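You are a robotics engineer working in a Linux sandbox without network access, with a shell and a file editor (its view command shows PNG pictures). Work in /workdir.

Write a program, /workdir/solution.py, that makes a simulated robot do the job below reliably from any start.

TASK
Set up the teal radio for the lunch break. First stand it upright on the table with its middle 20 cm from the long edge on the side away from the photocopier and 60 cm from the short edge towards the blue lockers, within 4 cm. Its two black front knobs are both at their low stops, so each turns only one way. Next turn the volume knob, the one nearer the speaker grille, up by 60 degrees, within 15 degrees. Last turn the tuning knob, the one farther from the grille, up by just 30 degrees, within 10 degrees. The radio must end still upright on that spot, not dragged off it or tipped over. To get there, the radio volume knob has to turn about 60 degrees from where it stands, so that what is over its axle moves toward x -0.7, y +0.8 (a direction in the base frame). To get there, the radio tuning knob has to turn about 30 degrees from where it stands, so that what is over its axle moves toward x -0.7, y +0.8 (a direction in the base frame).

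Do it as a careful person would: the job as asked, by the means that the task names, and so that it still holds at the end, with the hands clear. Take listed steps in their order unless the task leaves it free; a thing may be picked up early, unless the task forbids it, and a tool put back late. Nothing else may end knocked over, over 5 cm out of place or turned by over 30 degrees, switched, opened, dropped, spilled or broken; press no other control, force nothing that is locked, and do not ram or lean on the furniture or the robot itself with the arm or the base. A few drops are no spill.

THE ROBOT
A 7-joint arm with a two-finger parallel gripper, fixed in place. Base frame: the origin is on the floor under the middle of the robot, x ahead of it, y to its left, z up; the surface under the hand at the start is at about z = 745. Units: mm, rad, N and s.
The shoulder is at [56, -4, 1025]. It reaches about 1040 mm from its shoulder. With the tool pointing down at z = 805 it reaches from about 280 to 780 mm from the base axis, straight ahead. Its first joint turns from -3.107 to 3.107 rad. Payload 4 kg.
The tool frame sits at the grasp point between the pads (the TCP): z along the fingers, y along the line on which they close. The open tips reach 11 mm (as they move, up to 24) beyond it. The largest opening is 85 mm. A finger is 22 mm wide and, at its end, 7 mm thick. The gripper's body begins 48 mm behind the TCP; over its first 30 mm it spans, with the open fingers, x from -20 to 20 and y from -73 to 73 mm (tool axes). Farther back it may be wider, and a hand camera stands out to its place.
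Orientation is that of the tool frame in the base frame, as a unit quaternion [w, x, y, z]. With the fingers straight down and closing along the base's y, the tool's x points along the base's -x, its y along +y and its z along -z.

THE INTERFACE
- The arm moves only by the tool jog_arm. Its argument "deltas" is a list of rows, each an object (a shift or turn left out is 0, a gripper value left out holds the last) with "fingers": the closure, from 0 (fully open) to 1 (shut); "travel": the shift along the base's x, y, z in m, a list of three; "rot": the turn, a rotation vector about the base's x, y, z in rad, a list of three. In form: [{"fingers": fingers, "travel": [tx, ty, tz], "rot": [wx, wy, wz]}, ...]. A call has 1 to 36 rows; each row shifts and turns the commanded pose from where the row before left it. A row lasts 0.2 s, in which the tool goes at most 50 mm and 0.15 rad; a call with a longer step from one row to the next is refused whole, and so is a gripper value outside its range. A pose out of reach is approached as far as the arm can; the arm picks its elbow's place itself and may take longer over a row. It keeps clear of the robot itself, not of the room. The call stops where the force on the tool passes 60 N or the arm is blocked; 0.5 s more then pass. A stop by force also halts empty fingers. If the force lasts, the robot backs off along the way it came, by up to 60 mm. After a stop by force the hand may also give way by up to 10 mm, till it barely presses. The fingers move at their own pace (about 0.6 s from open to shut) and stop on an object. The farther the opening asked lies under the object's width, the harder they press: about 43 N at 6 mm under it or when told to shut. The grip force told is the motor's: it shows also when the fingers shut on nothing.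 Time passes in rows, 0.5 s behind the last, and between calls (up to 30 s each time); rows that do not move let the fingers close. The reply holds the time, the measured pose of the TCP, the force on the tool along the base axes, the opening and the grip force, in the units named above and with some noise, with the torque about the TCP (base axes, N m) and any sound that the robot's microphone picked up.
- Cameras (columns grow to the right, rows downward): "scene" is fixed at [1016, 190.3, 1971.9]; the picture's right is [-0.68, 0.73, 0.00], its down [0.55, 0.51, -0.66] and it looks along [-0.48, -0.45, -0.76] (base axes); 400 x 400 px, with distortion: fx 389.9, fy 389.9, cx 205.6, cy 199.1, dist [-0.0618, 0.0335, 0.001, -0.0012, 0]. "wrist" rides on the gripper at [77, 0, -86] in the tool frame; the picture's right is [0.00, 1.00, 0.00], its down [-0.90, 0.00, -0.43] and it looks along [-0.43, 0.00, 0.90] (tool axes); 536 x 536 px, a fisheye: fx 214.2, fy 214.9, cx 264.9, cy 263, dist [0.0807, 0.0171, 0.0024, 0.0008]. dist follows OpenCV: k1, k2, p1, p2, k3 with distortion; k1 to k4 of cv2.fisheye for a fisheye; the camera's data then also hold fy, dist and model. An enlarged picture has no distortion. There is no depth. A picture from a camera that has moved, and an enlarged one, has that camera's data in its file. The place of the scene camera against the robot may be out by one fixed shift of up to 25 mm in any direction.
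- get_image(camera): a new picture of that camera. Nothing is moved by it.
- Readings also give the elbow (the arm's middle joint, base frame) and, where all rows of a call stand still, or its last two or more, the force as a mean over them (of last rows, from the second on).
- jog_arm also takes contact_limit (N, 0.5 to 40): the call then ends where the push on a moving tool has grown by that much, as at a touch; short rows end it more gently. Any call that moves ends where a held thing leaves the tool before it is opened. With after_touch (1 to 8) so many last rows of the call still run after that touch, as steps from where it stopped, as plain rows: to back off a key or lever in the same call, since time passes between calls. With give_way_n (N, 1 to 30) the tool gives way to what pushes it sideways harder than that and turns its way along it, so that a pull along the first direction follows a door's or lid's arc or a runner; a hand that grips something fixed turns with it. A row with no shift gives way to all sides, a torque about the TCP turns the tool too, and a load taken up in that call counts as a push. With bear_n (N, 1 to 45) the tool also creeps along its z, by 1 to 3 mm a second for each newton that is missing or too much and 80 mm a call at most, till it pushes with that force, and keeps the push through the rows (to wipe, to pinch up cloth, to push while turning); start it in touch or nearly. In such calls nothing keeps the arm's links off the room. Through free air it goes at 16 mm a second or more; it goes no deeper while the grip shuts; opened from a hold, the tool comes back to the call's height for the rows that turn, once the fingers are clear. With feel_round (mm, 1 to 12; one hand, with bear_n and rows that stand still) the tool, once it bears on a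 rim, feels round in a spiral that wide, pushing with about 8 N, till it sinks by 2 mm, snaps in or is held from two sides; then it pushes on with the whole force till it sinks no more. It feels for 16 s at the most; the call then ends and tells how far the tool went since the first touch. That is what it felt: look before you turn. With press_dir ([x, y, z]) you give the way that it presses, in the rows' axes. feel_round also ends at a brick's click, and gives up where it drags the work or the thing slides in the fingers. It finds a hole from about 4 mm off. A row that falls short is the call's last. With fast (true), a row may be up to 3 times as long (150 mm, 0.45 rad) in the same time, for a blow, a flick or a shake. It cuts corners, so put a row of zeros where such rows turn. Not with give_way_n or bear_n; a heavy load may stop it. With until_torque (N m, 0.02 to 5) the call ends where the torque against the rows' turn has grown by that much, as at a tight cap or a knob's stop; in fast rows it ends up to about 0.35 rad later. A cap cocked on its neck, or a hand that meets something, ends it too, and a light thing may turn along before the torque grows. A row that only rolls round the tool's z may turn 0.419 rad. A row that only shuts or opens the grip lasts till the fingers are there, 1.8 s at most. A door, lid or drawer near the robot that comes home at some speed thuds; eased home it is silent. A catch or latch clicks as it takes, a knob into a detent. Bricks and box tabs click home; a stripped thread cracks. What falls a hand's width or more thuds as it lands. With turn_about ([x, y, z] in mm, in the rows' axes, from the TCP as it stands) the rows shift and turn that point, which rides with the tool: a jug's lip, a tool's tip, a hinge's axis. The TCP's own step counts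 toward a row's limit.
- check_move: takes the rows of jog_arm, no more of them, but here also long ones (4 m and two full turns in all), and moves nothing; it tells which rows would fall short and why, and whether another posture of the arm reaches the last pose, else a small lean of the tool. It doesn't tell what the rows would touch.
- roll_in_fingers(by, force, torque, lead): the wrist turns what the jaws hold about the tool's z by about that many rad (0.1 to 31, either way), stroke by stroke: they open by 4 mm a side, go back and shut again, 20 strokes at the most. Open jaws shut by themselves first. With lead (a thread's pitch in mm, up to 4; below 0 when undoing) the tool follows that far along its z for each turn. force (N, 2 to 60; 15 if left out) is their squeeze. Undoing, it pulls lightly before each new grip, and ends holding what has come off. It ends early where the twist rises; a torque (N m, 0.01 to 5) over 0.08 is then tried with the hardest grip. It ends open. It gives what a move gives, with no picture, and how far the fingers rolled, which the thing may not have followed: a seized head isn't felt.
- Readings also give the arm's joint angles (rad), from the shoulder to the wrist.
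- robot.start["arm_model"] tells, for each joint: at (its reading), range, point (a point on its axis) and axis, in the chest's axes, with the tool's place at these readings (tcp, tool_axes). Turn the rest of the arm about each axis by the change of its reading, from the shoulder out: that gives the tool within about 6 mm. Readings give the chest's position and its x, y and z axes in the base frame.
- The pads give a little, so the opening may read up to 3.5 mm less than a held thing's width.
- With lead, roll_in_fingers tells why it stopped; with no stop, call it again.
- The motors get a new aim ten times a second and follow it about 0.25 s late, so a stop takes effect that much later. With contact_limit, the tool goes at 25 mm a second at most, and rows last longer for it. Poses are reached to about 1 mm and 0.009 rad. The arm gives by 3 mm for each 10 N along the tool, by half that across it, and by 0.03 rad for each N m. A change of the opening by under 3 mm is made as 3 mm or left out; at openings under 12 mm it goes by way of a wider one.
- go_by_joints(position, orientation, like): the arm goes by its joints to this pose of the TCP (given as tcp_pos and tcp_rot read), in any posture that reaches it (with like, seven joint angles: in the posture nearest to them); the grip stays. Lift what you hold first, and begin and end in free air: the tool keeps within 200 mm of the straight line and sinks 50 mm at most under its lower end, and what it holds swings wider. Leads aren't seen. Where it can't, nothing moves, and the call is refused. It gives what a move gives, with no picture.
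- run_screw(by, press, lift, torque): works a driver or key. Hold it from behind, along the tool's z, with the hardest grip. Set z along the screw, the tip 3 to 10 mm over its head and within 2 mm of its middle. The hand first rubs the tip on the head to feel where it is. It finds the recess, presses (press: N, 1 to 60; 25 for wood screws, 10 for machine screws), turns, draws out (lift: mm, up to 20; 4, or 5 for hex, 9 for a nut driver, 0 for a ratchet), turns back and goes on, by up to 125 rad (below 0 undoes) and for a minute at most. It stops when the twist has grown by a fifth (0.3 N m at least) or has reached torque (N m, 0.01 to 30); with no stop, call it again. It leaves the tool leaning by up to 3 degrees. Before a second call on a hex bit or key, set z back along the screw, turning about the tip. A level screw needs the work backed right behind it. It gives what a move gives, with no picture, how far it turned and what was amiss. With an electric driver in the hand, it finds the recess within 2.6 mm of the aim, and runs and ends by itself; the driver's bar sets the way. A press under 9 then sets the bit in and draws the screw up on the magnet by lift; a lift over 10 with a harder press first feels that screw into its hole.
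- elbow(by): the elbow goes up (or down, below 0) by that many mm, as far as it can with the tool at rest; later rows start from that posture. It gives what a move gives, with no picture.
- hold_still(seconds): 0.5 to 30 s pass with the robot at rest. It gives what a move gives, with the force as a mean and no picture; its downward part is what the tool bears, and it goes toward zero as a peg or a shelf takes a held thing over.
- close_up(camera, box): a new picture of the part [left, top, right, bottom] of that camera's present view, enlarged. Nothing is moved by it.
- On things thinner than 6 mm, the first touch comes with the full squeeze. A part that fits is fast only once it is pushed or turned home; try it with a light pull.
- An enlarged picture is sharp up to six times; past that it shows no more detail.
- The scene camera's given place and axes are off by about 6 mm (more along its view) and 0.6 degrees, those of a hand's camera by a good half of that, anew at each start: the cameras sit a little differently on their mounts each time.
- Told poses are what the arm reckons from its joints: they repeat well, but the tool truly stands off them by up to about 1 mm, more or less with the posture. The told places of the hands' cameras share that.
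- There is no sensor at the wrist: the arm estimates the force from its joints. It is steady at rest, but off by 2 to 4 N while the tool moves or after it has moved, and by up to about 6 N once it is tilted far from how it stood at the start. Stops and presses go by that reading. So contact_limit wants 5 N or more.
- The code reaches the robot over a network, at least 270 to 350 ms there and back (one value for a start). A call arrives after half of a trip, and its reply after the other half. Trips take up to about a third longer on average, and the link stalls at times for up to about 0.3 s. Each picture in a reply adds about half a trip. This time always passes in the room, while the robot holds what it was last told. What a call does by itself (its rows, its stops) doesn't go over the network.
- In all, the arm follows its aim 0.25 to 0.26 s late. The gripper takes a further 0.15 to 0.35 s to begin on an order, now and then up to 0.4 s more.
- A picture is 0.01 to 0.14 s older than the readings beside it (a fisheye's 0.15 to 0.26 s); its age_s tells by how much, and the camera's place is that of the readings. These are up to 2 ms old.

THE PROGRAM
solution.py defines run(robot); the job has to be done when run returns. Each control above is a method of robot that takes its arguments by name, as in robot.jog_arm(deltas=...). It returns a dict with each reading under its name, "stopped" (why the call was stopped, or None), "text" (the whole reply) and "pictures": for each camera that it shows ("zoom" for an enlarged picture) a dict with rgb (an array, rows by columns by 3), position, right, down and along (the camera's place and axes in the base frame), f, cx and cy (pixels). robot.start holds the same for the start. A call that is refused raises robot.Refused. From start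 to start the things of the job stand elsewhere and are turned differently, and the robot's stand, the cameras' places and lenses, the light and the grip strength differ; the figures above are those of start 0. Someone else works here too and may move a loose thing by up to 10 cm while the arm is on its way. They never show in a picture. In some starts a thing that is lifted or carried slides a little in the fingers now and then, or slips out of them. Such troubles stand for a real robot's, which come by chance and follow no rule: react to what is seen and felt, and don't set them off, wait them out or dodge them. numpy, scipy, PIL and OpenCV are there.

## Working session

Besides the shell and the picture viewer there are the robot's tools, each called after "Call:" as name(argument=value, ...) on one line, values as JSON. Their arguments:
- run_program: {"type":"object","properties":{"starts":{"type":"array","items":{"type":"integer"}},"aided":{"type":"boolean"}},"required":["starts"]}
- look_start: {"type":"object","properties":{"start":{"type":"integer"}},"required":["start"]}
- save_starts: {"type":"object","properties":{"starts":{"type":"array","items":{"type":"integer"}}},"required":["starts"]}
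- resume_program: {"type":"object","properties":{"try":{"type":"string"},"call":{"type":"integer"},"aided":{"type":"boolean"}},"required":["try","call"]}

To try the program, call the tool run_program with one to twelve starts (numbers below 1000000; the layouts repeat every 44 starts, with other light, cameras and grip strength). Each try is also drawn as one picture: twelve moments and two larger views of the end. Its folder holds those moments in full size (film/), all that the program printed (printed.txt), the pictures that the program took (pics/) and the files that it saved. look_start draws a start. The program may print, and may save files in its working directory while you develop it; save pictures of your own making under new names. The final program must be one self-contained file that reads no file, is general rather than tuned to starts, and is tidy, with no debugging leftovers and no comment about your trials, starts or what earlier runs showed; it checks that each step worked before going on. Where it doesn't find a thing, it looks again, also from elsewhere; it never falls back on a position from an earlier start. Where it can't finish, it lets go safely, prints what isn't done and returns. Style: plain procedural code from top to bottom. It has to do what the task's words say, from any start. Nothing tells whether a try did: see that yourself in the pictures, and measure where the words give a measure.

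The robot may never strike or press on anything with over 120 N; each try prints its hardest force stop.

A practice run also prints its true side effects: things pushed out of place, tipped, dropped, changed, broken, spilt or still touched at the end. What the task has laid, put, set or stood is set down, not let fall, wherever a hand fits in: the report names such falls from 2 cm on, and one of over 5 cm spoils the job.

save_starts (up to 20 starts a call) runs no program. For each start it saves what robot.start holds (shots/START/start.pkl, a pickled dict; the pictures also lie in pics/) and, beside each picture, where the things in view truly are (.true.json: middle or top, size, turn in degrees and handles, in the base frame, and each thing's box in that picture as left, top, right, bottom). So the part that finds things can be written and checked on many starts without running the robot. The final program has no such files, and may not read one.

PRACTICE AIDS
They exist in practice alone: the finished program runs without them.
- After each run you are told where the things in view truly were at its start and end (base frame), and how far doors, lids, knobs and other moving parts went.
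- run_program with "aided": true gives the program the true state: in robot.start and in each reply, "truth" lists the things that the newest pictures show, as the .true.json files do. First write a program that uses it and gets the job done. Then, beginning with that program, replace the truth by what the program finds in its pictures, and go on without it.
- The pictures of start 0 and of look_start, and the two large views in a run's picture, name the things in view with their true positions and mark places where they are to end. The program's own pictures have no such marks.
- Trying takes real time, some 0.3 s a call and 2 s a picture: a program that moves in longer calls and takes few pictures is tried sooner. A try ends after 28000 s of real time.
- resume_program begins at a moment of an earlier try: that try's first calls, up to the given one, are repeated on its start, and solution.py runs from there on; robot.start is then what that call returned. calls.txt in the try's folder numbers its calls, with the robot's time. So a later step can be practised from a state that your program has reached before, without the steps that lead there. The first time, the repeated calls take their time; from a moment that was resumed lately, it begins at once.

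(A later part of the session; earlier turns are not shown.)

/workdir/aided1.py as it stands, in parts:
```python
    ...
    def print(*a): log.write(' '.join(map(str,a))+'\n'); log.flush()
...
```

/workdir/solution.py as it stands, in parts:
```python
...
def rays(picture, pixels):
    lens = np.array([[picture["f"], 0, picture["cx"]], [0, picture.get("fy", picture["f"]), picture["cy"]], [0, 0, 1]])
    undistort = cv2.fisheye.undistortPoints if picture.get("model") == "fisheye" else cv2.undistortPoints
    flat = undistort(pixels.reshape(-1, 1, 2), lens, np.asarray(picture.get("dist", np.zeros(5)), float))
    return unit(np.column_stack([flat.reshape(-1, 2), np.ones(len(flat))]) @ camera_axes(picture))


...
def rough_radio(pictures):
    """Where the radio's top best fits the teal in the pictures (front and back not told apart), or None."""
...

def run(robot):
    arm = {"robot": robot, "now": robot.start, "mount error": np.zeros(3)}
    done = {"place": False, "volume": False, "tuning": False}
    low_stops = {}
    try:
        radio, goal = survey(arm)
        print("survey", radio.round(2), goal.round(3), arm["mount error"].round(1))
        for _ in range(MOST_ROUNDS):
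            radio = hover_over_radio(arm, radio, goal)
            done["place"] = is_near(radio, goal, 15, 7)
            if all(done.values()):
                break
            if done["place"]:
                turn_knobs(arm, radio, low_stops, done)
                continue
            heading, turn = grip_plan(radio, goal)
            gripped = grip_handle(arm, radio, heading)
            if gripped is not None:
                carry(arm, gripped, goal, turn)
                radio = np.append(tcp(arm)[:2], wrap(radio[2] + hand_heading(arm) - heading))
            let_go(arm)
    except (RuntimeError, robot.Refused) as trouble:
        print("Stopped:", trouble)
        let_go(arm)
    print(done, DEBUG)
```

View /workdir/m1.png

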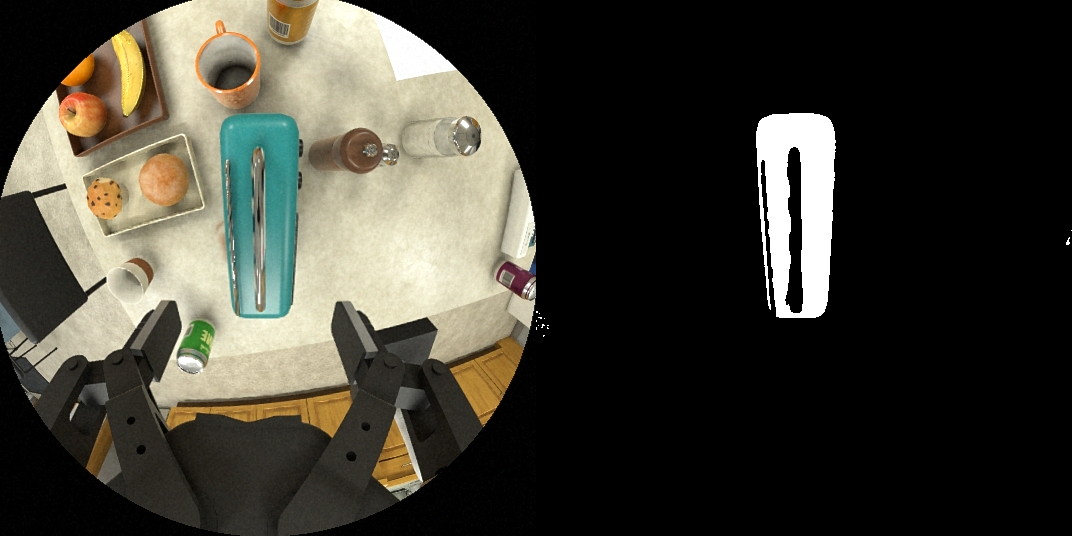

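```bash
cd /workdir && python - <<'EOF'
import pickle,numpy as np,solution as S
from PIL import Image
ims=[]
for s in (28,3):
    k=pickle.load(open(f'/workdir/runs/008_start{s}/keep.pkl','rb')); p=k['after0']
    ims.append(p['rgb'])
    print([t for t in p['truth'] if t['name']=='radio'],p['position'],S.rough_radio([p]))
Image.fromarray(np.hstack(ims)).save('/workdir/m1.png')
EOF
```

```text
[{'name': 'radio', 'centre': [151.0, -400.0, 841.0], 'size': [260.0, 86.0, 192.0], 'yaw': -90.0, 'tilt': 0, 'foot_top_z': [745.0, 937.0], 'handles': [[151.0, -400.0, 929.0]]}] [ 149.3 -476.7 1135.7] [ 156.         -400.            1.57079633]
[{'name': 'radio', 'centre': [201.0, -451.0, 841.0], 'size': [260.0, 86.0, 192.0], 'yaw': -90.0, 'tilt': 0, 'foot_top_z': [745.0, 937.0], 'handles': [[201.0, -451.0, 929.0]]}] [ 200.3 -525.4 1135.7] [ 196.         -456.            1.67551608]
```

View /workdir/m1.png

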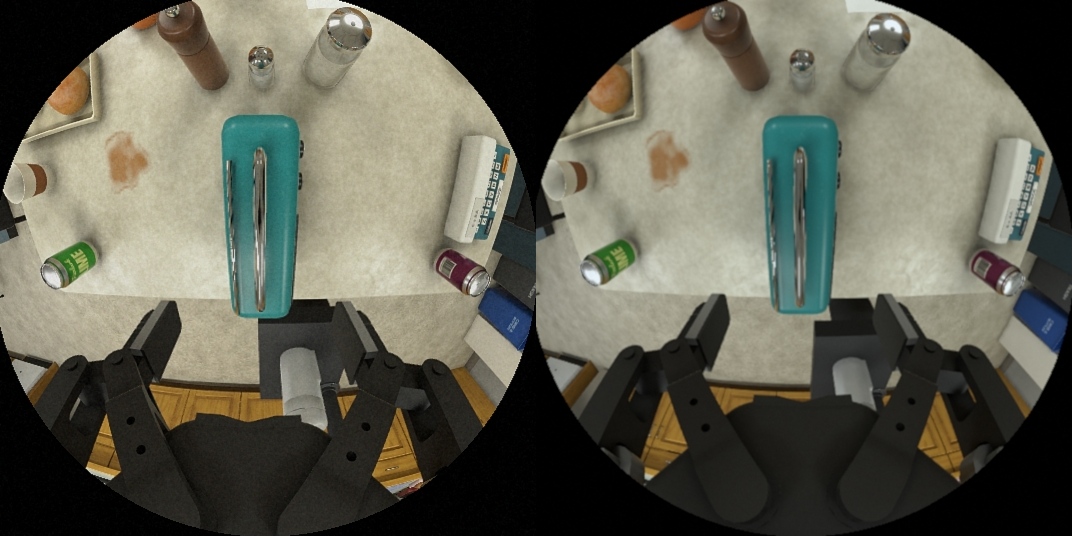

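```bash
cd /workdir && python - <<'EOF'
import pickle,numpy as np,solution as S
p=pickle.load(open('/workdir/runs/008_start28/keep.pkl','rb'))['after0']
px=np.random.rand(30,2)*300+100
print(np.abs(S.rays(p,px[::3])-S.rays(p,px[::3].copy())).max())
s=open('solution.py').read()
s=s.replace('undistort(pixels.reshape(-1, 1, 2), lens,','undistort(pixels.reshape(-1, 1, 2).copy(), lens,')
open('solution.py','w').write(s)
EOF
python test1.py | grep over0
```

```text
0.9667599453732776
   over0 [0.6 1.9 0.1] 1.00 0.74 0.14   low0 [0.9 1.4 0.5] 0.47 0.70 0.07   after0 [-0.6  0.7 -0.2] 1.00 0.68 0.14
   over0 [ 1.3 -0.5  1. ] 1.00 0.77 0.14   low0 [ 1.5 -0.5  1.2] 0.56 0.74 0.08   after0 [-1.3  0.9  0.2] 1.00 0.69 0.14
   over0 [ 1.3  0.3 -0.5] 0.99 0.72 0.17   low0 [ 1.1  0.4 -0.9] 0.51 0.61 0.07   after0 [ 0.9  0.1 -0.7] 0.84 0.63 0.12
   over0 [ 0.8  1.5 -0.1] 1.00 0.75 0.14   low0 [ 1.1  1.3 -0. ] 0.60 0.73 0.08   after0 [0.5 1.6 0.1] 0.98 0.73 0.14
   over0 [-0.9 -1.1  0.2] 0.98 0.73 0.14   low0 [-1.4 -0.6  0.3] 0.54 0.71 0.09   after0 [-0.8  0.9 -0.4] 0.98 0.74 0.14
   over0 [ 0.7 -0.5  0.1] 0.98 0.79 0.14   low0 [ 0.2 -0.3  0.2] 0.58 0.74 0.09   after0 [ 2.2 -0.3  0.1] 0.97 0.79 0.15
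   over0 [-0.3 -1.2 -0. ] 0.99 0.78 0.13   low0 [-0.4 -1.4  0. ] 0.60 0.77 0.07   after0 [-2.  -1.   0.2] 0.88 0.78 0.13
   over0 [ 0.5  3.4 -0.9] 0.97 0.79 0.13   low0 [ 0.4  2.8 -0.7] 0.59 0.76 0.07   after0 [1.2 2.3 0.1] 0.91 0.79 0.13
   over0 [ 1.6 -0.1 -0.3] 1.00 0.73 0.14   low0 [ 0.9 -0.3  0.3] 0.52 0.68 0.08   after0 [-0.  -1.9  0.1] 0.67 0.73 0.15
   over0 [-0.9 -1.7  0.4] 0.95 0.75 0.14   low0 [ 0.1 -1.2  0.4] 0.53 0.67 0.08   after0 [-1.5 -2.3 -0.1] 0.94 0.74 0.18
```

```bash
cd /workdir && sed -i 's/    print(done, DEBUG)/    print(done, arm["now"]["time_s"])/' solution.py && python -c "import solution"
```

```text
(no output)
```

Call:
run_program(starts=[0,1])

```text
start 0: the program ran to its end; ended at 123 s after 72 calls; force stops 0; side effects: none; picture: runs/009_start0/film.png
truly, at the start (base frame, mm): radio middle [259.0, -340.0, 841.0], turned 131.0 degrees; lunch table top [100.0, -650.0, 745.0], turned -90.0 degrees; radio volume knob middle [263.0, -267.0, 801.0], turned to 0.0 degrees (shut 0.0, open 270.0); radio tuning knob middle [233.0, -232.0, 801.0], turned to 0.0 degrees (shut 0.0, open 270.0); empty lime can middle [500.0, -370.0, 806.0], turned -90.0 degrees; paper cup middle [570.0, -550.0, 790.0], turned -90.0 degrees; bread roll middle [455.0, -700.0, 772.0]; pepper mill middle [180.0, -680.0, 835.0], turned -90.0 degrees
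truly, at the end (base frame, mm): radio middle [101.0, -454.0, 841.0], turned -90.0 degrees; lunch table top [100.0, -650.0, 745.0], turned -90.0 degrees; radio volume knob middle [50.0, -506.0, 801.0], turned to 60.1 degrees (shut 0.0, open 270.0); radio tuning knob middle [50.0, -553.0, 801.0], turned to 30.1 degrees (shut 0.0, open 270.0); pepper mill middle [180.0, -680.0, 835.0], turned -90.0 degrees; salt shaker middle [100.0, -670.0, 789.0], turned -90.0 degrees; sugar pourer middle [0.0, -690.0, 812.0], turned -90.0 degrees
truly, parts that move: radio volume knob turns from 0 (shut) to 270 (open) degrees: 0 at the start, 0 to 60.1 on the way, 60.1 at the end; radio tuning knob turns from 0 (shut) to 270 (open) degrees: 0 at the start, 0 to 30.1 on the way, 30.1 at the end; label maker h key slides from 0 (shut) to 2 (open) mm: -0 at the start, -0 to -0 on the way, -0 at the end; label maker j key slides from 0 (shut) to 2 (open) mm: -0 at the start, -0 to -0 on the way, -0 at the end; label maker k key slides from 0 (shut) to 2 (open) mm: -0 at the start, -0 to -0 on the way, -0 at the end; label maker l key slides from 0 (shut) to 2 (open) mm: -0 at the start, -0 to -0 on the way, -0 at the end; label maker v key slides from 0 (shut) to 2 (open) mm: -0 at the start, -0 to -0 on the way, -0 at the end; label maker b key slides from 0 (shut) to 2 (open) mm: -0 at the start, -0 to -0 on the way, -0 at the end
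survey [ 260.  -344.     2.3] [  97.759 -454.      -1.571] [ 2.5 -0.8  0.5]
   fit [ 257.73 -339.67    2.29] 1.0
   stage True [ 257.77 -339.79    2.29] 0.6
   stage True [ 258.11 -340.22    2.3 ] 0.5
   fit [  95.82 -454.74    1.36] 0.98
   stage True [  95.18 -454.45    1.36] 0.56
   stage True [  92.94 -453.93    1.39] 0.38
   fit [ 100.66 -453.21    1.58] 0.94
   volume [  38.9 -506.5  801. ] -1.3
   near [0.7 0.5 0. ] [-2.62, 1.375, -0.843, 1.316, -0.218, 1.176, 2.522]
   grip 26.5 [0.3, 4.2, -0.2] 25.0
   turned [-1.1, 5.0, 2.4] None
   volume [  38.4 -507.6  801. ] 59.4
   tuning [  38.6 -553.6  801. ] -0.1
   near [ 0.5 -0.2  0. ] [-2.508, 1.4, -0.799, 1.127, -0.271, 1.264, 2.503]
   grip 26.5 [2.4, 3.0, 0.7] 25.4
   turned [0.2, 2.9, 1.5] None
   tuning [  37.9 -553.8  801. ] 29.7
   fit [  99.42 -454.54    1.58] 0.92
{'place': np.True_, 'volume': np.True_, 'tuning': np.True_} 122.3

start 1: the program ran to its end; ended at 91 s after 55 calls; force stops 0; side effects: none; picture: runs/009_start1/film.png
truly, at the start (base frame, mm): radio middle [229.0, -466.0, 841.0], turned -179.0 degrees; lunch table top [150.0, -700.0, 745.0], turned -90.0 degrees; radio volume knob middle [176.0, -416.0, 801.0], turned to 0.0 degrees (shut 0.0, open 270.0); radio tuning knob middle [129.0, -416.0, 801.0], turned to 0.0 degrees (shut 0.0, open 270.0); empty cherry can middle [-270.0, -400.0, 806.0], turned -40.0 degrees; label maker q key middle [-298.0, -475.0, 774.0], slid to -0.0 (shut 0.0, open 2.0); sugar pourer middle [50.0, -740.0, 812.0], turned -90.0 degrees; label maker w key middle [-298.0, -495.0, 774.0], slid to -0.0 (shut 0.0, open 2.0); label maker e key middle [-298.0, -515.0, 774.0], slid to -0.0 (shut 0.0, open 2.0); label maker r key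 middle [-298.0, -535.0, 774.0], slid to -0.0 (shut 0.0, open 2.0); label maker t key middle [-298.0, -555.0, 774.0], slid to -0.0 (shut 0.0, open 2.0); label maker a key middle [-318.0, -485.0, 774.0], slid to -0.0 (shut 0.0, open 2.0); label maker s key middle [-318.0, -505.0, 774.0], slid to -0.0 (shut 0.0, open 2.0); label maker y key middle [-298.0, -575.0, 774.0], slid to -0.0 (shut 0.0, open 2.0); label maker d key middle [-318.0, -525.0, 774.0], slid to -0.0 (shut 0.0, open 2.0); label maker middle [-312.0, -565.0, 776.0], turned -90.0 degrees
truly, at the end (base frame, mm): radio middle [149.0, -499.0, 841.0], turned -91.0 degrees; lunch table top [150.0, -700.0, 745.0], turned -90.0 degrees; radio volume knob middle [96.0, -550.0, 801.0], turned to 60.3 degrees (shut 0.0, open 270.0); radio tuning knob middle [95.0, -597.0, 801.0], turned to 30.8 degrees (shut 0.0, open 270.0); pepper mill middle [230.0, -730.0, 835.0], turned -90.0 degrees; salt shaker middle [150.0, -720.0, 789.0], turned -90.0 degrees; sugar pourer middle [50.0, -740.0, 812.0], turned -90.0 degrees
truly, parts that move: radio volume knob turns from 0 (shut) to 270 (open) degrees: 0 at the start, 0 to 60.3 on the way, 60.3 at the end; radio tuning knob turns from 0 (shut) to 270 (open) degrees: 0 at the start, 0 to 30.8 on the way, 30.8 at the end; label maker q key slides from 0 (shut) to 2 (open) mm: -0 at the start, -0 to -0 on the way, -0 at the end; label maker w key slides from 0 (shut) to 2 (open) mm: -0 at the start, -0 to -0 on the way, -0 at the end; label maker e key slides from 0 (shut) to 2 (open) mm: -0 at the start, -0 to -0 on the way, -0 at the end; label maker r key slides from 0 (shut) to 2 (open) mm: -0 at the start, -0 to -0 on the way, -0 at the end; label maker t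 key slides from 0 (shut) to 2 (open) mm: -0 at the start, -0 to -0 on the way, -0 at the end; label maker a key slides from 0 (shut) to 2 (open) mm: -0 at the start, -0 to -0 on the way, -0 at the end
survey [ 228.   -464.     -3.14] [ 149.318 -502.      -1.571] [-3.3 -3.8  5.7]
   fit [ 2.2983e+02 -4.6550e+02  2.0000e-02] 0.97
   stage True [ 2.3001e+02 -4.6496e+02  2.0000e-02] 0.53
   stage True [ 2.2938e+02 -4.6561e+02  2.0000e-02] 0.44
   fit [ 151.93 -499.97    1.58] 0.94
   volume [  90.5 -552.6  801. ] -0.2
   near [0.7 0.5 0. ] [-2.531, 1.438, -0.965, 1.269, -0.129, 1.089, 2.388]
   grip 27.0 [-3.1, -3.4, 0.2] 18.1
   turned [-5.2, -0.7, -2.0] None
   volume [  88.  -550.9  801. ] 60.2
   tuning [  87.7 -597.1  801. ] -0.2
   near [ 0.5 -0.2  0. ] [-2.424, 1.47, -0.93, 1.059, -0.173, 1.201, 2.374]
   grip 27.0 [-0.1, -3.5, 0.6] 17.8
   turned [-1.1, -2.9, 3.2] None
   tuning [  86.2 -596.2  801. ] 30.4
   fit [ 148.89 -498.49    1.57] 0.79
{'place': np.True_, 'volume': np.True_, 'tuning': np.True_} 90.0
```

View /workdir/runs/009_start0/film.png

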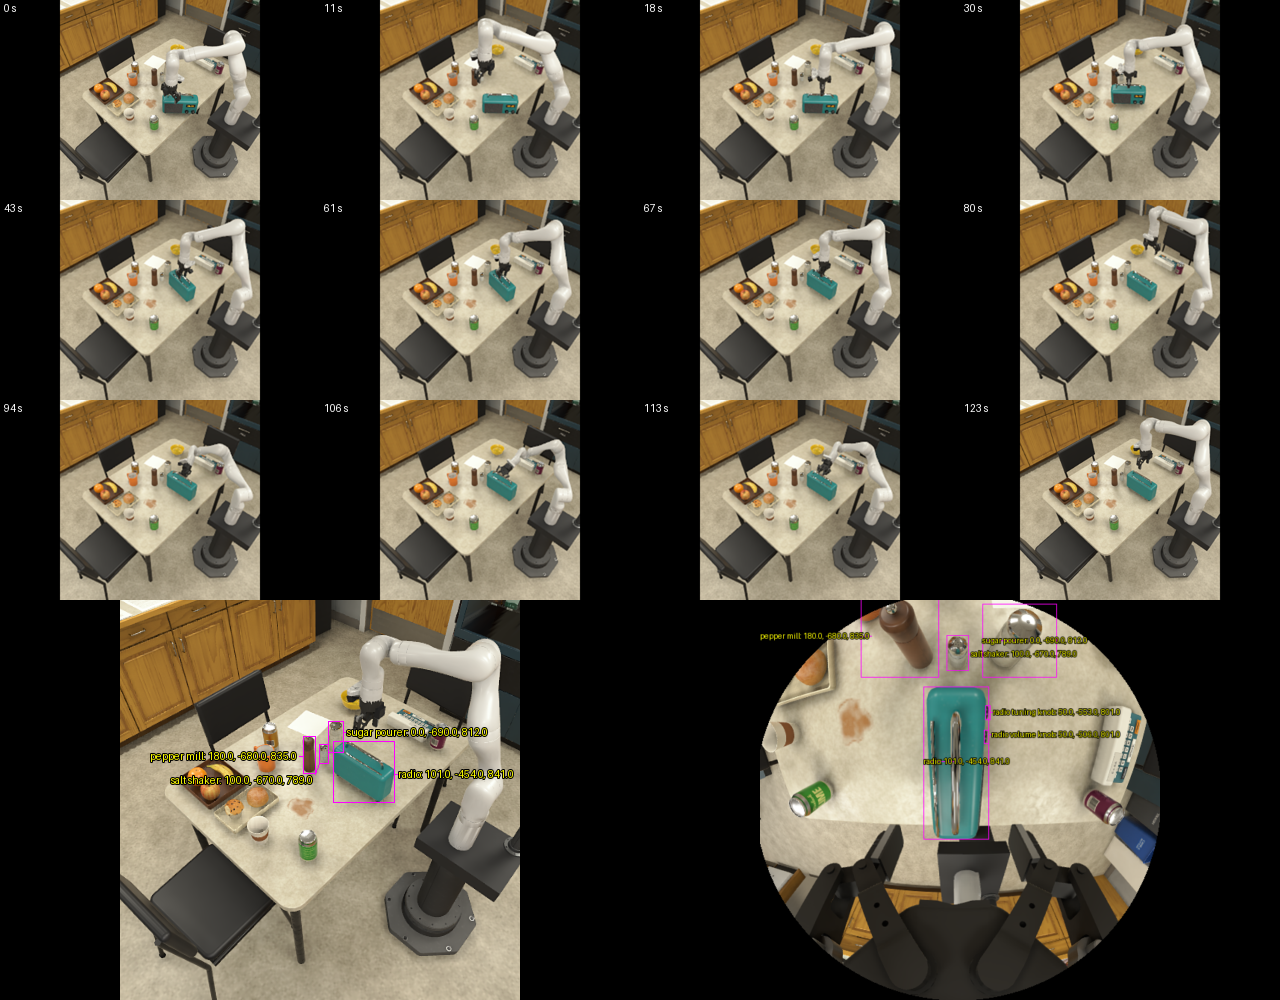

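```bash
cd /workdir && ls runs/009_start0 runs/009_start0/pics | head -80 && cut -c1-170 runs/009_start0/calls.txt | head -80
```

```text
runs/009_start0:
calls.txt
film
film.png
pics
printed.txt
solution.py

runs/009_start0/pics:
000_scene.json
000_scene.png
000_wrist.json
000_wrist.png
004_wrist.json
004_wrist.png
006_wrist.json
006_wrist.png
009_wrist.json
009_wrist.png
011_wrist.json
011_wrist.png
014_wrist.json
014_wrist.png
017_wrist.json
017_wrist.png
035_wrist.json
035_wrist.png
037_wrist.json
037_wrist.png
041_wrist.json
041_wrist.png
052_wrist.json
052_wrist.png
056_wrist.json
056_wrist.png
057_zoom.json
057_zoom.png
060_wrist.json
060_wrist.png
061_zoom.json
061_zoom.png
070_wrist.json
070_wrist.png
071_zoom.json
071_zoom.png
072_wrist.json
072_wrist.png
073_zoom.json
073_zoom.png
075_wrist.json
075_wrist.png
076_zoom.json
076_zoom.png
085_wrist.json
085_wrist.png
086_zoom.json
086_zoom.png
090_wrist.json
090_wrist.png
1 1.1 s jog_arm
2 5.1 s jog_arm
3 5.5 s get_image
4 8.2 s jog_arm
5 8.5 s get_image
6 11.2 s jog_arm
7 11.6 s get_image
8 15.3 s jog_arm
9 15.6 s get_image
10 17.5 s jog_arm
11 17.9 s get_image
12 19.8 s jog_arm
13 22.4 s jog_arm
14 22.8 s get_image
15 24.8 s jog_arm
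16 26.4 s jog_arm
17 29.6 s jog_arm
18 32.0 s jog_arm
19 34.5 s jog_arm
20 36.9 s jog_arm
21 38.6 s jog_arm
22 40.4 s jog_arm
23 42.8 s jog_arm
24 44.6 s jog_arm
25 46.7 s jog_arm
26 53.3 s jog_arm
27 53.6 s get_image
28 55.7 s jog_arm
29 56.0 s get_image
30 58.0 s jog_arm
31 60.6 s jog_arm
32 61.0 s get_image
33 63.1 s jog_arm
34 64.9 s jog_arm
35 66.5 s jog_arm
36 68.5 s jog_arm
37 70.9 s jog_arm
38 72.6 s jog_arm
39 74.2 s jog_arm
40 75.2 s jog_arm
41 75.5 s get_image
42 79.6 s jog_arm
43 82.4 s jog_arm
44 82.7 s get_image
45 83.1 s close_up
46 85.5 s jog_arm
47 85.8 s get_image
48 86.3 s close_up
49 88.7 s jog_arm
50 90.1 s jog_arm
51 93.8 s jog_arm
52 95.2 s jog_arm
53 96.9 s jog_arm
54 98.9 s jog_arm
55 99.2 s get_image
56 99.7 s close_up
57 100.2 s get_image
58 100.7 s close_up
59 102.6 s jog_arm
60 102.9 s get_image
61 103.4 s close_up
62 106.0 s jog_arm
63 107.4 s jog_arm
64 109.7 s jog_arm
65 111.2 s jog_arm
66 112.8 s jog_arm
67 114.5 s jog_arm
68 114.8 s get_image
69 115.3 s close_up
70 118.5 s jog_arm
71 122.3 s jog_arm
72 122.6 s get_image
```

```bash
cd /workdir && python - <<'EOF'
s=open('solution.py').read()
s=s.replace('''def run(robot):
''','''def print(*words):
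    with open("log.txt", "a") as f:
        f.write(" ".join(map(str, words)) + "\\n")


def run(robot):
    np.set_printoptions(precision=2, suppress=True)
''')
open('solution.py','w').write(s)
EOF
```

```text
(no output)
```

Call:
run_program(starts=[100,101,102,103,104,105,106,107,108,109,110,111])

```text
start 100: the program ran to its end; ended at 89 s after 56 calls; force stops 0; side effects: none; picture: runs/010_start100/film.png
truly, at the start (base frame, mm): radio middle [288.0, -331.0, 841.0], turned -141.0 degrees; lunch table top [200.0, -650.0, 745.0], turned -90.0 degrees; radio volume knob middle [216.0, -324.0, 801.0], turned to 0.0 degrees (shut 0.0, open 270.0); radio tuning knob middle [179.0, -353.0, 801.0], turned to 0.0 degrees (shut 0.0, open 270.0); empty cherry can middle [-220.0, -350.0, 806.0], turned -40.0 degrees; label maker e key middle [-248.0, -465.0, 774.0], slid to -0.0 (shut 0.0, open 2.0); label maker w key middle [-248.0, -445.0, 774.0], slid to -0.0 (shut 0.0, open 2.0); label maker r key middle [-248.0, -485.0, 774.0], slid to -0.0 (shut 0.0, open 2.0); label maker q key middle [-248.0, -425.0, 774.0], slid to -0.0 (shut 0.0, open 2.0); label maker t key middle [-248.0, -505.0, 774.0], slid to -0.0 (shut 0.0, open 2.0); label maker y key middle [-248.0, -525.0, 774.0], slid to -0.0 (shut 0.0, open 2.0); label maker middle [-263.0, -515.0, 776.0], turned -90.0 degrees; label maker s key middle [-268.0, -455.0, 774.0], slid to -0.0 (shut 0.0, open 2.0); label maker u key middle [-248.0, -545.0, 774.0], slid to -0.0 (shut 0.0, open 2.0); label maker d key middle [-268.0, -475.0, 774.0], slid to -0.0 (shut 0.0, open 2.0); label maker a key middle [-268.0, -435.0, 774.0], slid to -0.0 (shut 0.0, open 2.0)
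truly, at the end (base frame, mm): radio middle [200.0, -456.0, 841.0], turned -90.0 degrees; lunch table top [200.0, -650.0, 745.0], turned -90.0 degrees; radio volume knob middle [149.0, -509.0, 801.0], turned to 60.8 degrees (shut 0.0, open 270.0); radio tuning knob middle [149.0, -555.0, 801.0], turned to 30.7 degrees (shut 0.0, open 270.0); pepper mill middle [280.0, -680.0, 835.0], turned -90.0 degrees; salt shaker middle [200.0, -670.0, 789.0], turned -90.0 degrees; sugar pourer middle [100.0, -690.0, 812.0], turned -90.0 degrees
truly, parts that move: radio volume knob turns from 0 (shut) to 270 (open) degrees: 0 at the start, 0 to 60.8 on the way, 60.8 at the end; radio tuning knob turns from 0 (shut) to 270 (open) degrees: 0 at the start, 0 to 30.7 on the way, 30.7 at the end; label maker e key slides from 0 (shut) to 2 (open) mm: -0 at the start, -0 to -0 on the way, -0 at the end; label maker w key slides from 0 (shut) to 2 (open) mm: -0 at the start, -0 to -0 on the way, -0 at the end; label maker r key slides from 0 (shut) to 2 (open) mm: -0 at the start, -0 to -0 on the way, -0 at the end; label maker q key slides from 0 (shut) to 2 (open) mm: -0 at the start, -0 to -0 on the way, -0 at the end; label maker t key slides from 0 (shut) to 2 (open) mm: -0 at the start, -0 to -0 on the way, -0 at the end; label maker y key slides from 0 (shut) to 2 (open) mm: -0 at the start, -0 to -0 on the way, -0 at the end

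start 101: the program ran to its end; ended at 144 s after 93 calls; force stops 0; side effects: none; picture: runs/010_start101/film.png
truly, at the start (base frame, mm): radio middle [302.0, -353.0, 841.0], turned -132.0 degrees; lunch table top [150.0, -650.0, 745.0], turned -90.0 degrees; radio volume knob middle [229.0, -357.0, 801.0], turned to 0.0 degrees (shut 0.0, open 270.0); radio tuning knob middle [197.0, -391.0, 801.0], turned to 0.0 degrees (shut 0.0, open 270.0); empty lime can middle [550.0, -370.0, 806.0], turned -90.0 degrees; paper cup middle [620.0, -550.0, 790.0], turned -90.0 degrees
truly, at the end (base frame, mm): radio middle [144.0, -455.0, 841.0], turned -89.0 degrees; lunch table top [150.0, -650.0, 745.0], turned -90.0 degrees; radio volume knob middle [93.0, -508.0, 801.0], turned to 59.9 degrees (shut 0.0, open 270.0); radio tuning knob middle [94.0, -555.0, 801.0], turned to 30.0 degrees (shut 0.0, open 270.0); pepper mill middle [230.0, -680.0, 835.0], turned -90.0 degrees; salt shaker middle [150.0, -670.0, 789.0], turned -90.0 degrees; sugar pourer middle [50.0, -690.0, 812.0], turned -90.0 degrees
truly, parts that move: radio volume knob turns from 0 (shut) to 270 (open) degrees: 0 at the start, 0 to 59.9 on the way, 59.9 at the end; radio tuning knob turns from 0 (shut) to 270 (open) degrees: 0 at the start, 0 to 30.1 on the way, 30 at the end; label maker y key slides from 0 (shut) to 2 (open) mm: -0 at the start, -0 to -0 on the way, -0 at the end; label maker t key slides from 0 (shut) to 2 (open) mm: -0 at the start, -0 to -0 on the way, -0 at the end; label maker u key slides from 0 (shut) to 2 (open) mm: -0 at the start, -0 to -0 on the way, -0 at the end; label maker r key slides from 0 (shut) to 2 (open) mm: -0 at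 the start, -0 to -0 on the way, -0 at the end; label maker i key slides from 0 (shut) to 2 (open) mm: -0 at the start, -0 to -0 on the way, -0 at the end; label maker e key slides from 0 (shut) to 2 (open) mm: -0 at the start, -0 to -0 on the way, -0 at the end

start 102: the program ran to its end; ended at 99 s after 58 calls; force stops 0; side effects: none; picture: runs/010_start102/film.png
truly, at the start (base frame, mm): radio middle [241.0, -392.0, 841.0], turned 147.0 degrees; lunch table top [100.0, -700.0, 745.0], turned -90.0 degrees; radio volume knob middle [226.0, -321.0, 801.0], turned to 0.0 degrees (shut 0.0, open 270.0); radio tuning knob middle [187.0, -295.0, 801.0], turned to 0.0 degrees (shut 0.0, open 270.0); sugar pourer middle [0.0, -740.0, 812.0], turned -90.0 degrees; empty cherry can middle [-320.0, -400.0, 806.0], turned -40.0 degrees; salt shaker middle [100.0, -720.0, 789.0], turned -90.0 degrees; pepper mill middle [180.0, -730.0, 835.0], turned -90.0 degrees; label maker middle [-363.0, -565.0, 776.0], turned -90.0 degrees; label maker space key middle [-412.0, -565.0, 774.0], slid to -0.0 (shut 0.0, open 2.0)
truly, at the end (base frame, mm): radio middle [100.0, -505.0, 841.0], turned -89.0 degrees; lunch table top [100.0, -700.0, 745.0], turned -90.0 degrees; radio volume knob middle [50.0, -557.0, 801.0], turned to 59.8 degrees (shut 0.0, open 270.0); radio tuning knob middle [50.0, -604.0, 801.0], turned to 30.3 degrees (shut 0.0, open 270.0); pepper mill middle [180.0, -730.0, 835.0], turned -90.0 degrees; salt shaker middle [100.0, -720.0, 789.0], turned -90.0 degrees; sugar pourer middle [0.0, -740.0, 812.0], turned -90.0 degrees
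truly, parts that move: radio volume knob turns from 0 (shut) to 270 (open) degrees: 0 at the start, 0 to 60 on the way, 59.8 at the end; radio tuning knob turns from 0 (shut) to 270 (open) degrees: 0 at the start, 0 to 30.3 on the way, 30.3 at the end; label maker space key slides from 0 (shut) to 2 (open) mm: -0 at the start, -0 to -0 on the way, -0 at the end; label maker h key slides from 0 (shut) to 2 (open) mm: -0 at the start, -0 to -0 on the way, -0 at the end; label maker j key slides from 0 (shut) to 2 (open) mm: -0 at the start, -0 to -0 on the way, -0 at the end; label maker k key slides from 0 (shut) to 2 (open) mm: -0 at the start, -0 to -0 on the way, -0 at the end; label maker l key slides from 0 (shut) to 2 (open) mm: -0 at the start, -0 to -0 on the way, -0 at the end; label maker v key slides from 0 (shut) to 2 (open) mm: -0 at the start, -0 to -0 on the way, -0 at the end

start 103: the program ran to its end; ended at 89 s after 54 calls; force stops 0; side effects: none; picture: runs/010_start103/film.png
truly, at the start (base frame, mm): radio middle [363.0, -491.0, 841.0], turned -120.0 degrees; lunch table top [150.0, -700.0, 745.0], turned -90.0 degrees; radio volume knob middle [293.0, -511.0, 801.0], turned to 0.0 degrees (shut 0.0, open 270.0); radio tuning knob middle [270.0, -552.0, 801.0], turned to 0.0 degrees (shut 0.0, open 270.0); empty lime can middle [550.0, -420.0, 806.0], turned -90.0 degrees; paper cup middle [620.0, -600.0, 790.0], turned -90.0 degrees
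truly, at the end (base frame, mm): radio middle [152.0, -503.0, 841.0], turned -91.0 degrees; lunch table top [150.0, -700.0, 745.0], turned -90.0 degrees; radio volume knob middle [100.0, -554.0, 801.0], turned to 60.5 degrees (shut 0.0, open 270.0); radio tuning knob middle [99.0, -601.0, 801.0], turned to 30.5 degrees (shut 0.0, open 270.0); pepper mill middle [230.0, -730.0, 835.0], turned -90.0 degrees; salt shaker middle [150.0, -720.0, 789.0], turned -90.0 degrees; sugar pourer middle [50.0, -740.0, 812.0], turned -90.0 degrees
truly, parts that move: radio volume knob turns from 0 (shut) to 270 (open) degrees: 0 at the start, 0 to 60.5 on the way, 60.5 at the end; radio tuning knob turns from 0 (shut) to 270 (open) degrees: 0 at the start, 0 to 30.5 on the way, 30.5 at the end; label maker y key slides from 0 (shut) to 2 (open) mm: -0 at the start, -0 to -0 on the way, -0 at the end; label maker t key slides from 0 (shut) to 2 (open) mm: -0 at the start, -0 to -0 on the way, -0 at the end; label maker u key slides from 0 (shut) to 2 (open) mm: -0 at the start, -0 to -0 on the way, -0 at the end; label maker r key slides from 0 (shut) to 2 (open) mm: -0 at the start, -0 to -0 on the way, -0 at the end; label maker i key slides from 0 (shut) to 2 (open) mm: -0 at the start, -0 to -0 on the way, -0 at the end; label maker e key slides from 0 (shut) to 2 (open) mm: -0 at the start, -0 to -0 on the way, -0 at the end

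start 104: the program ran to its end; ended at 88 s after 55 calls; force stops 0; side effects: none; picture: runs/010_start104/film.png
truly, at the start (base frame, mm): radio middle [342.0, -375.0, 841.0], turned -40.0 degrees; lunch table top [150.0, -600.0, 745.0], turned -90.0 degrees; radio volume knob middle [348.0, -448.0, 801.0], turned to 0.0 degrees (shut 0.0, open 270.0); radio tuning knob middle [384.0, -478.0, 801.0], turned to 0.0 degrees (shut 0.0, open 270.0); empty lime can middle [550.0, -320.0, 806.0], turned -90.0 degrees; pepper mill middle [230.0, -630.0, 835.0], turned -90.0 degrees; paper cup middle [620.0, -500.0, 790.0], turned -90.0 degrees; salt shaker middle [150.0, -620.0, 789.0], turned -90.0 degrees
truly, at the end (base frame, mm): radio middle [150.0, -400.0, 841.0], turned -91.0 degrees; lunch table top [150.0, -600.0, 745.0], turned -90.0 degrees; radio volume knob middle [98.0, -451.0, 801.0], turned to 60.2 degrees (shut 0.0, open 270.0); radio tuning knob middle [97.0, -498.0, 801.0], turned to 30.9 degrees (shut 0.0, open 270.0); pepper mill middle [230.0, -630.0, 835.0], turned -90.0 degrees; salt shaker middle [150.0, -620.0, 789.0], turned -90.0 degrees; sugar pourer middle [50.0, -640.0, 812.0], turned -90.0 degrees
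truly, parts that move: radio volume knob turns from 0 (shut) to 270 (open) degrees: 0 at the start, 0 to 60.7 on the way, 60.2 at the end; radio tuning knob turns from 0 (shut) to 270 (open) degrees: 0 at the start, 0 to 30.9 on the way, 30.9 at the end; label maker y key slides from 0 (shut) to 2 (open) mm: -0 at the start, -0 to -0 on the way, -0 at the end; label maker t key slides from 0 (shut) to 2 (open) mm: -0 at the start, -0 to -0 on the way, -0 at the end; label maker u key slides from 0 (shut) to 2 (open) mm: -0 at the start, -0 to -0 on the way, -0 at the end; label maker r key slides from 0 (shut) to 2 (open) mm: -0 at the start, -0 to -0 on the way, -0 at the end; label maker i key slides from 0 (shut) to 2 (open) mm: -0 at the start, -0 to -0 on the way, -0 at the end; label maker e key slides from 0 (shut) to 2 (open) mm: -0 at the start, -0 to -0 on the way, -0 at the end

start 105: the program ran to its end; ended at 92 s after 56 calls; force stops 0; side effects: none; picture: runs/010_start105/film.png
truly, at the start (base frame, mm): radio middle [275.0, -336.0, 841.0], turned -26.0 degrees; lunch table top [100.0, -650.0, 745.0], turned -90.0 degrees; radio volume knob middle [300.0, -405.0, 801.0], turned to 0.0 degrees (shut 0.0, open 270.0); radio tuning knob middle [342.0, -426.0, 801.0], turned to 0.0 degrees (shut 0.0, open 270.0); sugar pourer middle [0.0, -690.0, 812.0], turned -90.0 degrees; salt shaker middle [100.0, -670.0, 789.0], turned -90.0 degrees; pepper mill middle [180.0, -680.0, 835.0], turned -90.0 degrees; empty cherry can middle [-320.0, -350.0, 806.0], turned -40.0 degrees
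truly, at the end (base frame, mm): radio middle [104.0, -445.0, 841.0], turned -92.0 degrees; lunch table top [100.0, -650.0, 745.0], turned -90.0 degrees; radio volume knob middle [51.0, -495.0, 801.0], turned to 60.4 degrees (shut 0.0, open 270.0); radio tuning knob middle [49.0, -542.0, 801.0], turned to 30.7 degrees (shut 0.0, open 270.0); pepper mill middle [180.0, -680.0, 835.0], turned -90.0 degrees; salt shaker middle [100.0, -670.0, 789.0], turned -90.0 degrees; sugar pourer middle [0.0, -690.0, 812.0], turned -90.0 degrees
truly, parts that move: radio volume knob turns from 0 (shut) to 270 (open) degrees: 0 at the start, 0 to 60.4 on the way, 60.4 at the end; radio tuning knob turns from 0 (shut) to 270 (open) degrees: 0 at the start, 0 to 30.8 on the way, 30.7 at the end; label maker f key slides from 0 (shut) to 2 (open) mm: -0 at the start, -0 to -0 on the way, -0 at the end; label maker g key slides from 0 (shut) to 2 (open) mm: -0 at the start, -0 to -0 on the way, -0 at the end; label maker d key slides from 0 (shut) to 2 (open) mm: -0 at the start, -0 to -0 on the way, -0 at the end; label maker h key slides from 0 (shut) to 2 (open) mm: -0 at the start, -0 to -0 on the way, -0 at the end; label maker j key slides from 0 (shut) to 2 (open) mm: -0 at the start, -0 to -0 on the way, -0 at the end; label maker k key slides from 0 (shut) to 2 (open) mm: -0 at the start, -0 to -0 on the way, -0 at the end

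start 106: the program ran to its end; ended at 90 s after 55 calls; force stops 0; side effects: none; picture: runs/010_start106/film.png
truly, at the start (base frame, mm): radio middle [304.0, -629.0, 841.0], turned -97.0 degrees; lunch table top [100.0, -650.0, 745.0], turned -90.0 degrees; radio volume knob middle [246.0, -674.0, 801.0], turned to 0.0 degrees (shut 0.0, open 270.0); radio tuning knob middle [240.0, -720.0, 801.0], turned to 0.0 degrees (shut 0.0, open 270.0); empty cherry can middle [-320.0, -350.0, 806.0], turned -40.0 degrees; label maker q key middle [-348.0, -425.0, 774.0], slid to -0.0 (shut 0.0, open 2.0); label maker w key middle [-348.0, -445.0, 774.0], slid to -0.0 (shut 0.0, open 2.0); label maker e key middle [-348.0, -465.0, 774.0], slid to -0.0 (shut 0.0, open 2.0); label maker a key middle [-368.0, -435.0, 774.0], slid to -0.0 (shut 0.0, open 2.0); label maker r key middle [-348.0, -485.0, 774.0], slid to -0.0 (shut 0.0, open 2.0); label maker s key middle [-368.0, -455.0, 774.0], slid to -0.0 (shut 0.0, open 2.0); label maker t key middle [-348.0, -505.0, 774.0], slid to -0.0 (shut 0.0, open 2.0); label maker d key middle [-368.0, -475.0, 774.0], slid to -0.0 (shut 0.0, open 2.0); label maker y key middle [-348.0, -525.0, 774.0], slid to -0.0 (shut 0.0, open 2.0); label maker f key middle [-368.0, -495.0, 774.0], slid to -0.0 (shut 0.0, open 2.0); label maker z key middle [-388.0, -455.0, 774.0], slid to -0.0 (shut 0.0, open 2.0)
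truly, at the end (base frame, mm): radio middle [95.0, -458.0, 841.0], turned -89.0 degrees; lunch table top [100.0, -650.0, 745.0], turned -90.0 degrees; radio volume knob middle [45.0, -511.0, 801.0], turned to 60.0 degrees (shut 0.0, open 270.0); radio tuning knob middle [45.0, -558.0, 801.0], turned to 29.9 degrees (shut 0.0, open 270.0); pepper mill middle [180.0, -680.0, 835.0], turned -90.0 degrees; salt shaker middle [100.0, -670.0, 789.0], turned -90.0 degrees; sugar pourer middle [0.0, -690.0, 812.0], turned -90.0 degrees
truly, parts that move: radio volume knob turns from 0 (shut) to 270 (open) degrees: 0 at the start, 0 to 60 on the way, 60 at the end; radio tuning knob turns from 0 (shut) to 270 (open) degrees: 0 at the start, 0 to 30 on the way, 29.9 at the end; label maker q key slides from 0 (shut) to 2 (open) mm: -0 at the start, -0 to -0 on the way, -0 at the end; label maker w key slides from 0 (shut) to 2 (open) mm: -0 at the start, -0 to -0 on the way, -0 at the end; label maker e key slides from 0 (shut) to 2 (open) mm: -0 at the start, -0 to -0 on the way, -0 at the end; label maker a key slides from 0 (shut) to 2 (open) mm: -0 at the start, -0 to -0 on the way, -0 at the end; label maker r key slides from 0 (shut) to 2 (open) mm: -0 at the start, -0 to -0 on the way, -0 at the end; label maker s key slides from 0 (shut) to 2 (open) mm: -0 at the start, -0 to -0 on the way, -0 at the end

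start 107: the program ran to its end; ended at 89 s after 55 calls; force stops 0; side effects: none; picture: runs/010_start107/film.png
truly, at the start (base frame, mm): radio middle [355.0, -398.0, 841.0], turned -50.0 degrees; lunch table top [150.0, -650.0, 745.0], turned -90.0 degrees; radio volume knob middle [350.0, -471.0, 801.0], turned to 0.0 degrees (shut 0.0, open 270.0); radio tuning knob middle [380.0, -507.0, 801.0], turned to 0.0 degrees (shut 0.0, open 270.0); empty lime can middle [550.0, -370.0, 806.0], turned -90.0 degrees; pepper mill middle [230.0, -680.0, 835.0], turned -90.0 degrees; salt shaker middle [150.0, -670.0, 789.0], turned -90.0 degrees; sugar pourer middle [50.0, -690.0, 812.0], turned -90.0 degrees
truly, at the end (base frame, mm): radio middle [146.0, -454.0, 841.0], turned -90.0 degrees; lunch table top [150.0, -650.0, 745.0], turned -90.0 degrees; radio volume knob middle [95.0, -507.0, 801.0], turned to 60.5 degrees (shut 0.0, open 270.0); radio tuning knob middle [95.0, -553.0, 801.0], turned to 30.9 degrees (shut 0.0, open 270.0); pepper mill middle [230.0, -680.0, 835.0], turned -90.0 degrees; salt shaker middle [150.0, -670.0, 789.0], turned -90.0 degrees; sugar pourer middle [50.0, -690.0, 812.0], turned -90.0 degrees
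truly, parts that move: radio volume knob turns from 0 (shut) to 270 (open) degrees: 0 at the start, 0 to 60.6 on the way, 60.5 at the end; radio tuning knob turns from 0 (shut) to 270 (open) degrees: 0 at the start, 0 to 30.9 on the way, 30.9 at the end; label maker y key slides from 0 (shut) to 2 (open) mm: -0 at the start, -0 to -0 on the way, -0 at the end; label maker t key slides from 0 (shut) to 2 (open) mm: -0 at the start, -0 to -0 on the way, -0 at the end; label maker u key slides from 0 (shut) to 2 (open) mm: -0 at the start, -0 to -0 on the way, -0 at the end; label maker r key slides from 0 (shut) to 2 (open) mm: -0 at the start, -0 to -0 on the way, -0 at the end; label maker i key slides from 0 (shut) to 2 (open) mm: -0 at the start, -0 to -0 on the way, -0 at the end; label maker e key slides from 0 (shut) to 2 (open) mm: -0 at the start, -0 to -0 on the way, -0 at the end

start 108: the program ran to its end; ended at 94 s after 56 calls; force stops 0; side effects: none; picture: runs/010_start108/film.png
truly, at the start (base frame, mm): radio middle [195.0, -583.0, 841.0], turned 180.0 degrees; radio volume knob middle [143.0, -531.0, 801.0], turned to 0.0 degrees (shut 0.0, open 270.0); radio tuning knob middle [96.0, -531.0, 801.0], turned to 0.0 degrees (shut 0.0, open 270.0); empty lime can middle [550.0, -370.0, 806.0], turned -90.0 degrees; pepper mill middle [230.0, -680.0, 835.0], turned -90.0 degrees
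truly, at the end (base frame, mm): radio middle [149.0, -449.0, 841.0], turned -90.0 degrees; lunch table top [150.0, -650.0, 745.0], turned -90.0 degrees; radio volume knob middle [97.0, -501.0, 801.0], turned to 60.2 degrees (shut 0.0, open 270.0); radio tuning knob middle [96.0, -547.0, 801.0], turned to 31.4 degrees (shut 0.0, open 270.0); pepper mill middle [230.0, -680.0, 835.0], turned -90.0 degrees; salt shaker middle [150.0, -670.0, 789.0], turned -90.0 degrees; sugar pourer middle [50.0, -690.0, 812.0], turned -90.0 degrees
truly, parts that move: radio volume knob turns from 0 (shut) to 270 (open) degrees: 0 at the start, 0 to 60.3 on the way, 60.2 at the end; radio tuning knob turns from 0 (shut) to 270 (open) degrees: 0 at the start, 0 to 31.4 on the way, 31.4 at the end; label maker j key slides from 0 (shut) to 2 (open) mm: -0 at the start, -0 to -0 on the way, -0 at the end; label maker k key slides from 0 (shut) to 2 (open) mm: -0 at the start, -0 to -0 on the way, -0 at the end; label maker l key slides from 0 (shut) to 2 (open) mm: -0 at the start, -0 to -0 on the way, -0 at the end; label maker v key slides from 0 (shut) to 2 (open) mm: -0 at the start, -0 to -0 on the way, -0 at the end; label maker c key slides from 0 (shut) to 2 (open) mm: -0 at the start, -0 to -0 on the way, -0 at the end; label maker b key slides from 0 (shut) to 2 (open) mm: -0 at the start, -0 to -0 on the way, -0 at the end

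start 109: the program ran to its end; ended at 92 s after 56 calls; force stops 0; side effects: none; picture: runs/010_start109/film.png
truly, at the start (base frame, mm): radio middle [344.0, -339.0, 841.0], turned -165.0 degrees; lunch table top [150.0, -650.0, 745.0], turned -90.0 degrees; radio volume knob middle [281.0, -302.0, 801.0], turned to 0.0 degrees (shut 0.0, open 270.0); radio tuning knob middle [235.0, -314.0, 801.0], turned to 0.0 degrees (shut 0.0, open 270.0); pepper mill middle [230.0, -680.0, 835.0], turned -90.0 degrees; salt shaker middle [150.0, -670.0, 789.0], turned -90.0 degrees; sugar pourer middle [50.0, -690.0, 812.0], turned -90.0 degrees
truly, at the end (base frame, mm): radio middle [148.0, -449.0, 841.0], turned -91.0 degrees; lunch table top [150.0, -650.0, 745.0], turned -90.0 degrees; radio volume knob middle [95.0, -500.0, 801.0], turned to 58.8 degrees (shut 0.0, open 270.0); radio tuning knob middle [94.0, -546.0, 801.0], turned to 30.6 degrees (shut 0.0, open 270.0); pepper mill middle [230.0, -680.0, 835.0], turned -90.0 degrees; salt shaker middle [150.0, -670.0, 789.0], turned -90.0 degrees; sugar pourer middle [50.0, -690.0, 812.0], turned -90.0 degrees
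truly, parts that move: radio volume knob turns from 0 (shut) to 270 (open) degrees: 0 at the start, 0 to 60.3 on the way, 58.8 at the end; radio tuning knob turns from 0 (shut) to 270 (open) degrees: 0 at the start, 0 to 30.6 on the way, 30.6 at the end; label maker h key slides from 0 (shut) to 2 (open) mm: -0 at the start, -0 to -0 on the way, -0 at the end; label maker j key slides from 0 (shut) to 2 (open) mm: -0 at the start, -0 to -0 on the way, -0 at the end; label maker k key slides from 0 (shut) to 2 (open) mm: -0 at the start, -0 to -0 on the way, -0 at the end; label maker l key slides from 0 (shut) to 2 (open) mm: -0 at the start, -0 to -0 on the way, -0 at the end; label maker v key slides from 0 (shut) to 2 (open) mm: -0 at the start, -0 to -0 on the way, -0 at the end; label maker c key slides from 0 (shut) to 2 (open) mm: -0 at the start, -0 to -0 on the way, -0 at the end

start 110: the program ran to its end; ended at 87 s after 55 calls; force stops 0; side effects: none; picture: runs/010_start110/film.png
truly, at the start (base frame, mm): radio middle [277.0, -477.0, 841.0], turned -92.0 degrees; lunch table top [150.0, -650.0, 745.0], turned -90.0 degrees; radio volume knob middle [224.0, -528.0, 801.0], turned to 0.0 degrees (shut 0.0, open 270.0); radio tuning knob middle [223.0, -575.0, 801.0], turned to 0.0 degrees (shut 0.0, open 270.0); empty lime can middle [550.0, -370.0, 806.0], turned -90.0 degrees; pepper mill middle [230.0, -680.0, 835.0], turned -90.0 degrees; salt shaker middle [150.0, -670.0, 789.0], turned -90.0 degrees; paper cup middle [620.0, -550.0, 790.0], turned -90.0 degrees
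truly, at the end (base frame, mm): radio middle [148.0, -450.0, 841.0], turned -91.0 degrees; lunch table top [150.0, -650.0, 745.0], turned -90.0 degrees; radio volume knob middle [95.0, -500.0, 801.0], turned to 59.5 degrees (shut 0.0, open 270.0); radio tuning knob middle [94.0, -547.0, 801.0], turned to 30.2 degrees (shut 0.0, open 270.0); pepper mill middle [230.0, -680.0, 835.0], turned -90.0 degrees; salt shaker middle [150.0, -670.0, 789.0], turned -90.0 degrees; sugar pourer middle [50.0, -690.0, 812.0], turned -90.0 degrees
truly, parts that move: radio volume knob turns from 0 (shut) to 270 (open) degrees: 0 at the start, 0 to 59.5 on the way, 59.5 at the end; radio tuning knob turns from 0 (shut) to 270 (open) degrees: 0 at the start, 0 to 30.2 on the way, 30.2 at the end; label maker t key slides from 0 (shut) to 2 (open) mm: -0 at the start, -0 to -0 on the way, -0 at the end; label maker y key slides from 0 (shut) to 2 (open) mm: -0 at the start, -0 to -0 on the way, -0 at the end; label maker r key slides from 0 (shut) to 2 (open) mm: -0 at the start, -0 to -0 on the way, -0 at the end; label maker u key slides from 0 (shut) to 2 (open) mm: -0 at the start, -0 to -0 on the way, -0 at the end; label maker e key slides from 0 (shut) to 2 (open) mm: -0 at the start, -0 to -0 on the way, -0 at the end; label maker i key slides from 0 (shut) to 2 (open) mm: -0 at the start, -0 to -0 on the way, -0 at the end

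start 111: the program ran to its end; ended at 100 s after 58 calls; force stops 0; side effects: none; picture: runs/010_start111/film.png
truly, at the start (base frame, mm): radio middle [316.0, -476.0, 841.0], turned 114.0 degrees; lunch table top [200.0, -650.0, 745.0], turned -90.0 degrees; radio volume knob middle [342.0, -408.0, 801.0], turned to 0.0 degrees (shut 0.0, open 270.0); radio tuning knob middle [323.0, -365.0, 801.0], turned to 0.0 degrees (shut 0.0, open 270.0); empty lime can middle [600.0, -370.0, 806.0], turned -90.0 degrees
truly, at the end (base frame, mm): radio middle [197.0, -458.0, 841.0], turned -90.0 degrees; lunch table top [200.0, -650.0, 745.0], turned -90.0 degrees; radio volume knob middle [145.0, -510.0, 801.0], turned to 59.2 degrees (shut 0.0, open 270.0); radio tuning knob middle [145.0, -557.0, 801.0], turned to 30.4 degrees (shut 0.0, open 270.0); pepper mill middle [280.0, -680.0, 835.0], turned -90.0 degrees; salt shaker middle [200.0, -670.0, 789.0], turned -90.0 degrees; sugar pourer middle [100.0, -690.0, 812.0], turned -90.0 degrees
truly, parts that move: radio volume knob turns from 0 (shut) to 270 (open) degrees: 0 at the start, 0 to 59.5 on the way, 59.2 at the end; radio tuning knob turns from 0 (shut) to 270 (open) degrees: 0 at the start, 0 to 30.4 on the way, 30.4 at the end; label maker g key slides from 0 (shut) to 2 (open) mm: -0 at the start, -0 to -0 on the way, -0 at the end; label maker h key slides from 0 (shut) to 2 (open) mm: -0 at the start, -0 to -0 on the way, -0 at the end; label maker f key slides from 0 (shut) to 2 (open) mm: -0 at the start, -0 to -0 on the way, -0 at the end; label maker j key slides from 0 (shut) to 2 (open) mm: -0 at the start, -0 to -0 on the way, -0 at the end; label maker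 d key slides from 0 (shut) to 2 (open) mm: -0 at the start, -0 to -0 on the way, -0 at the end; label maker k key slides from 0 (shut) to 2 (open) mm: -0 at the start, -0 to -0 on the way, -0 at the end
```

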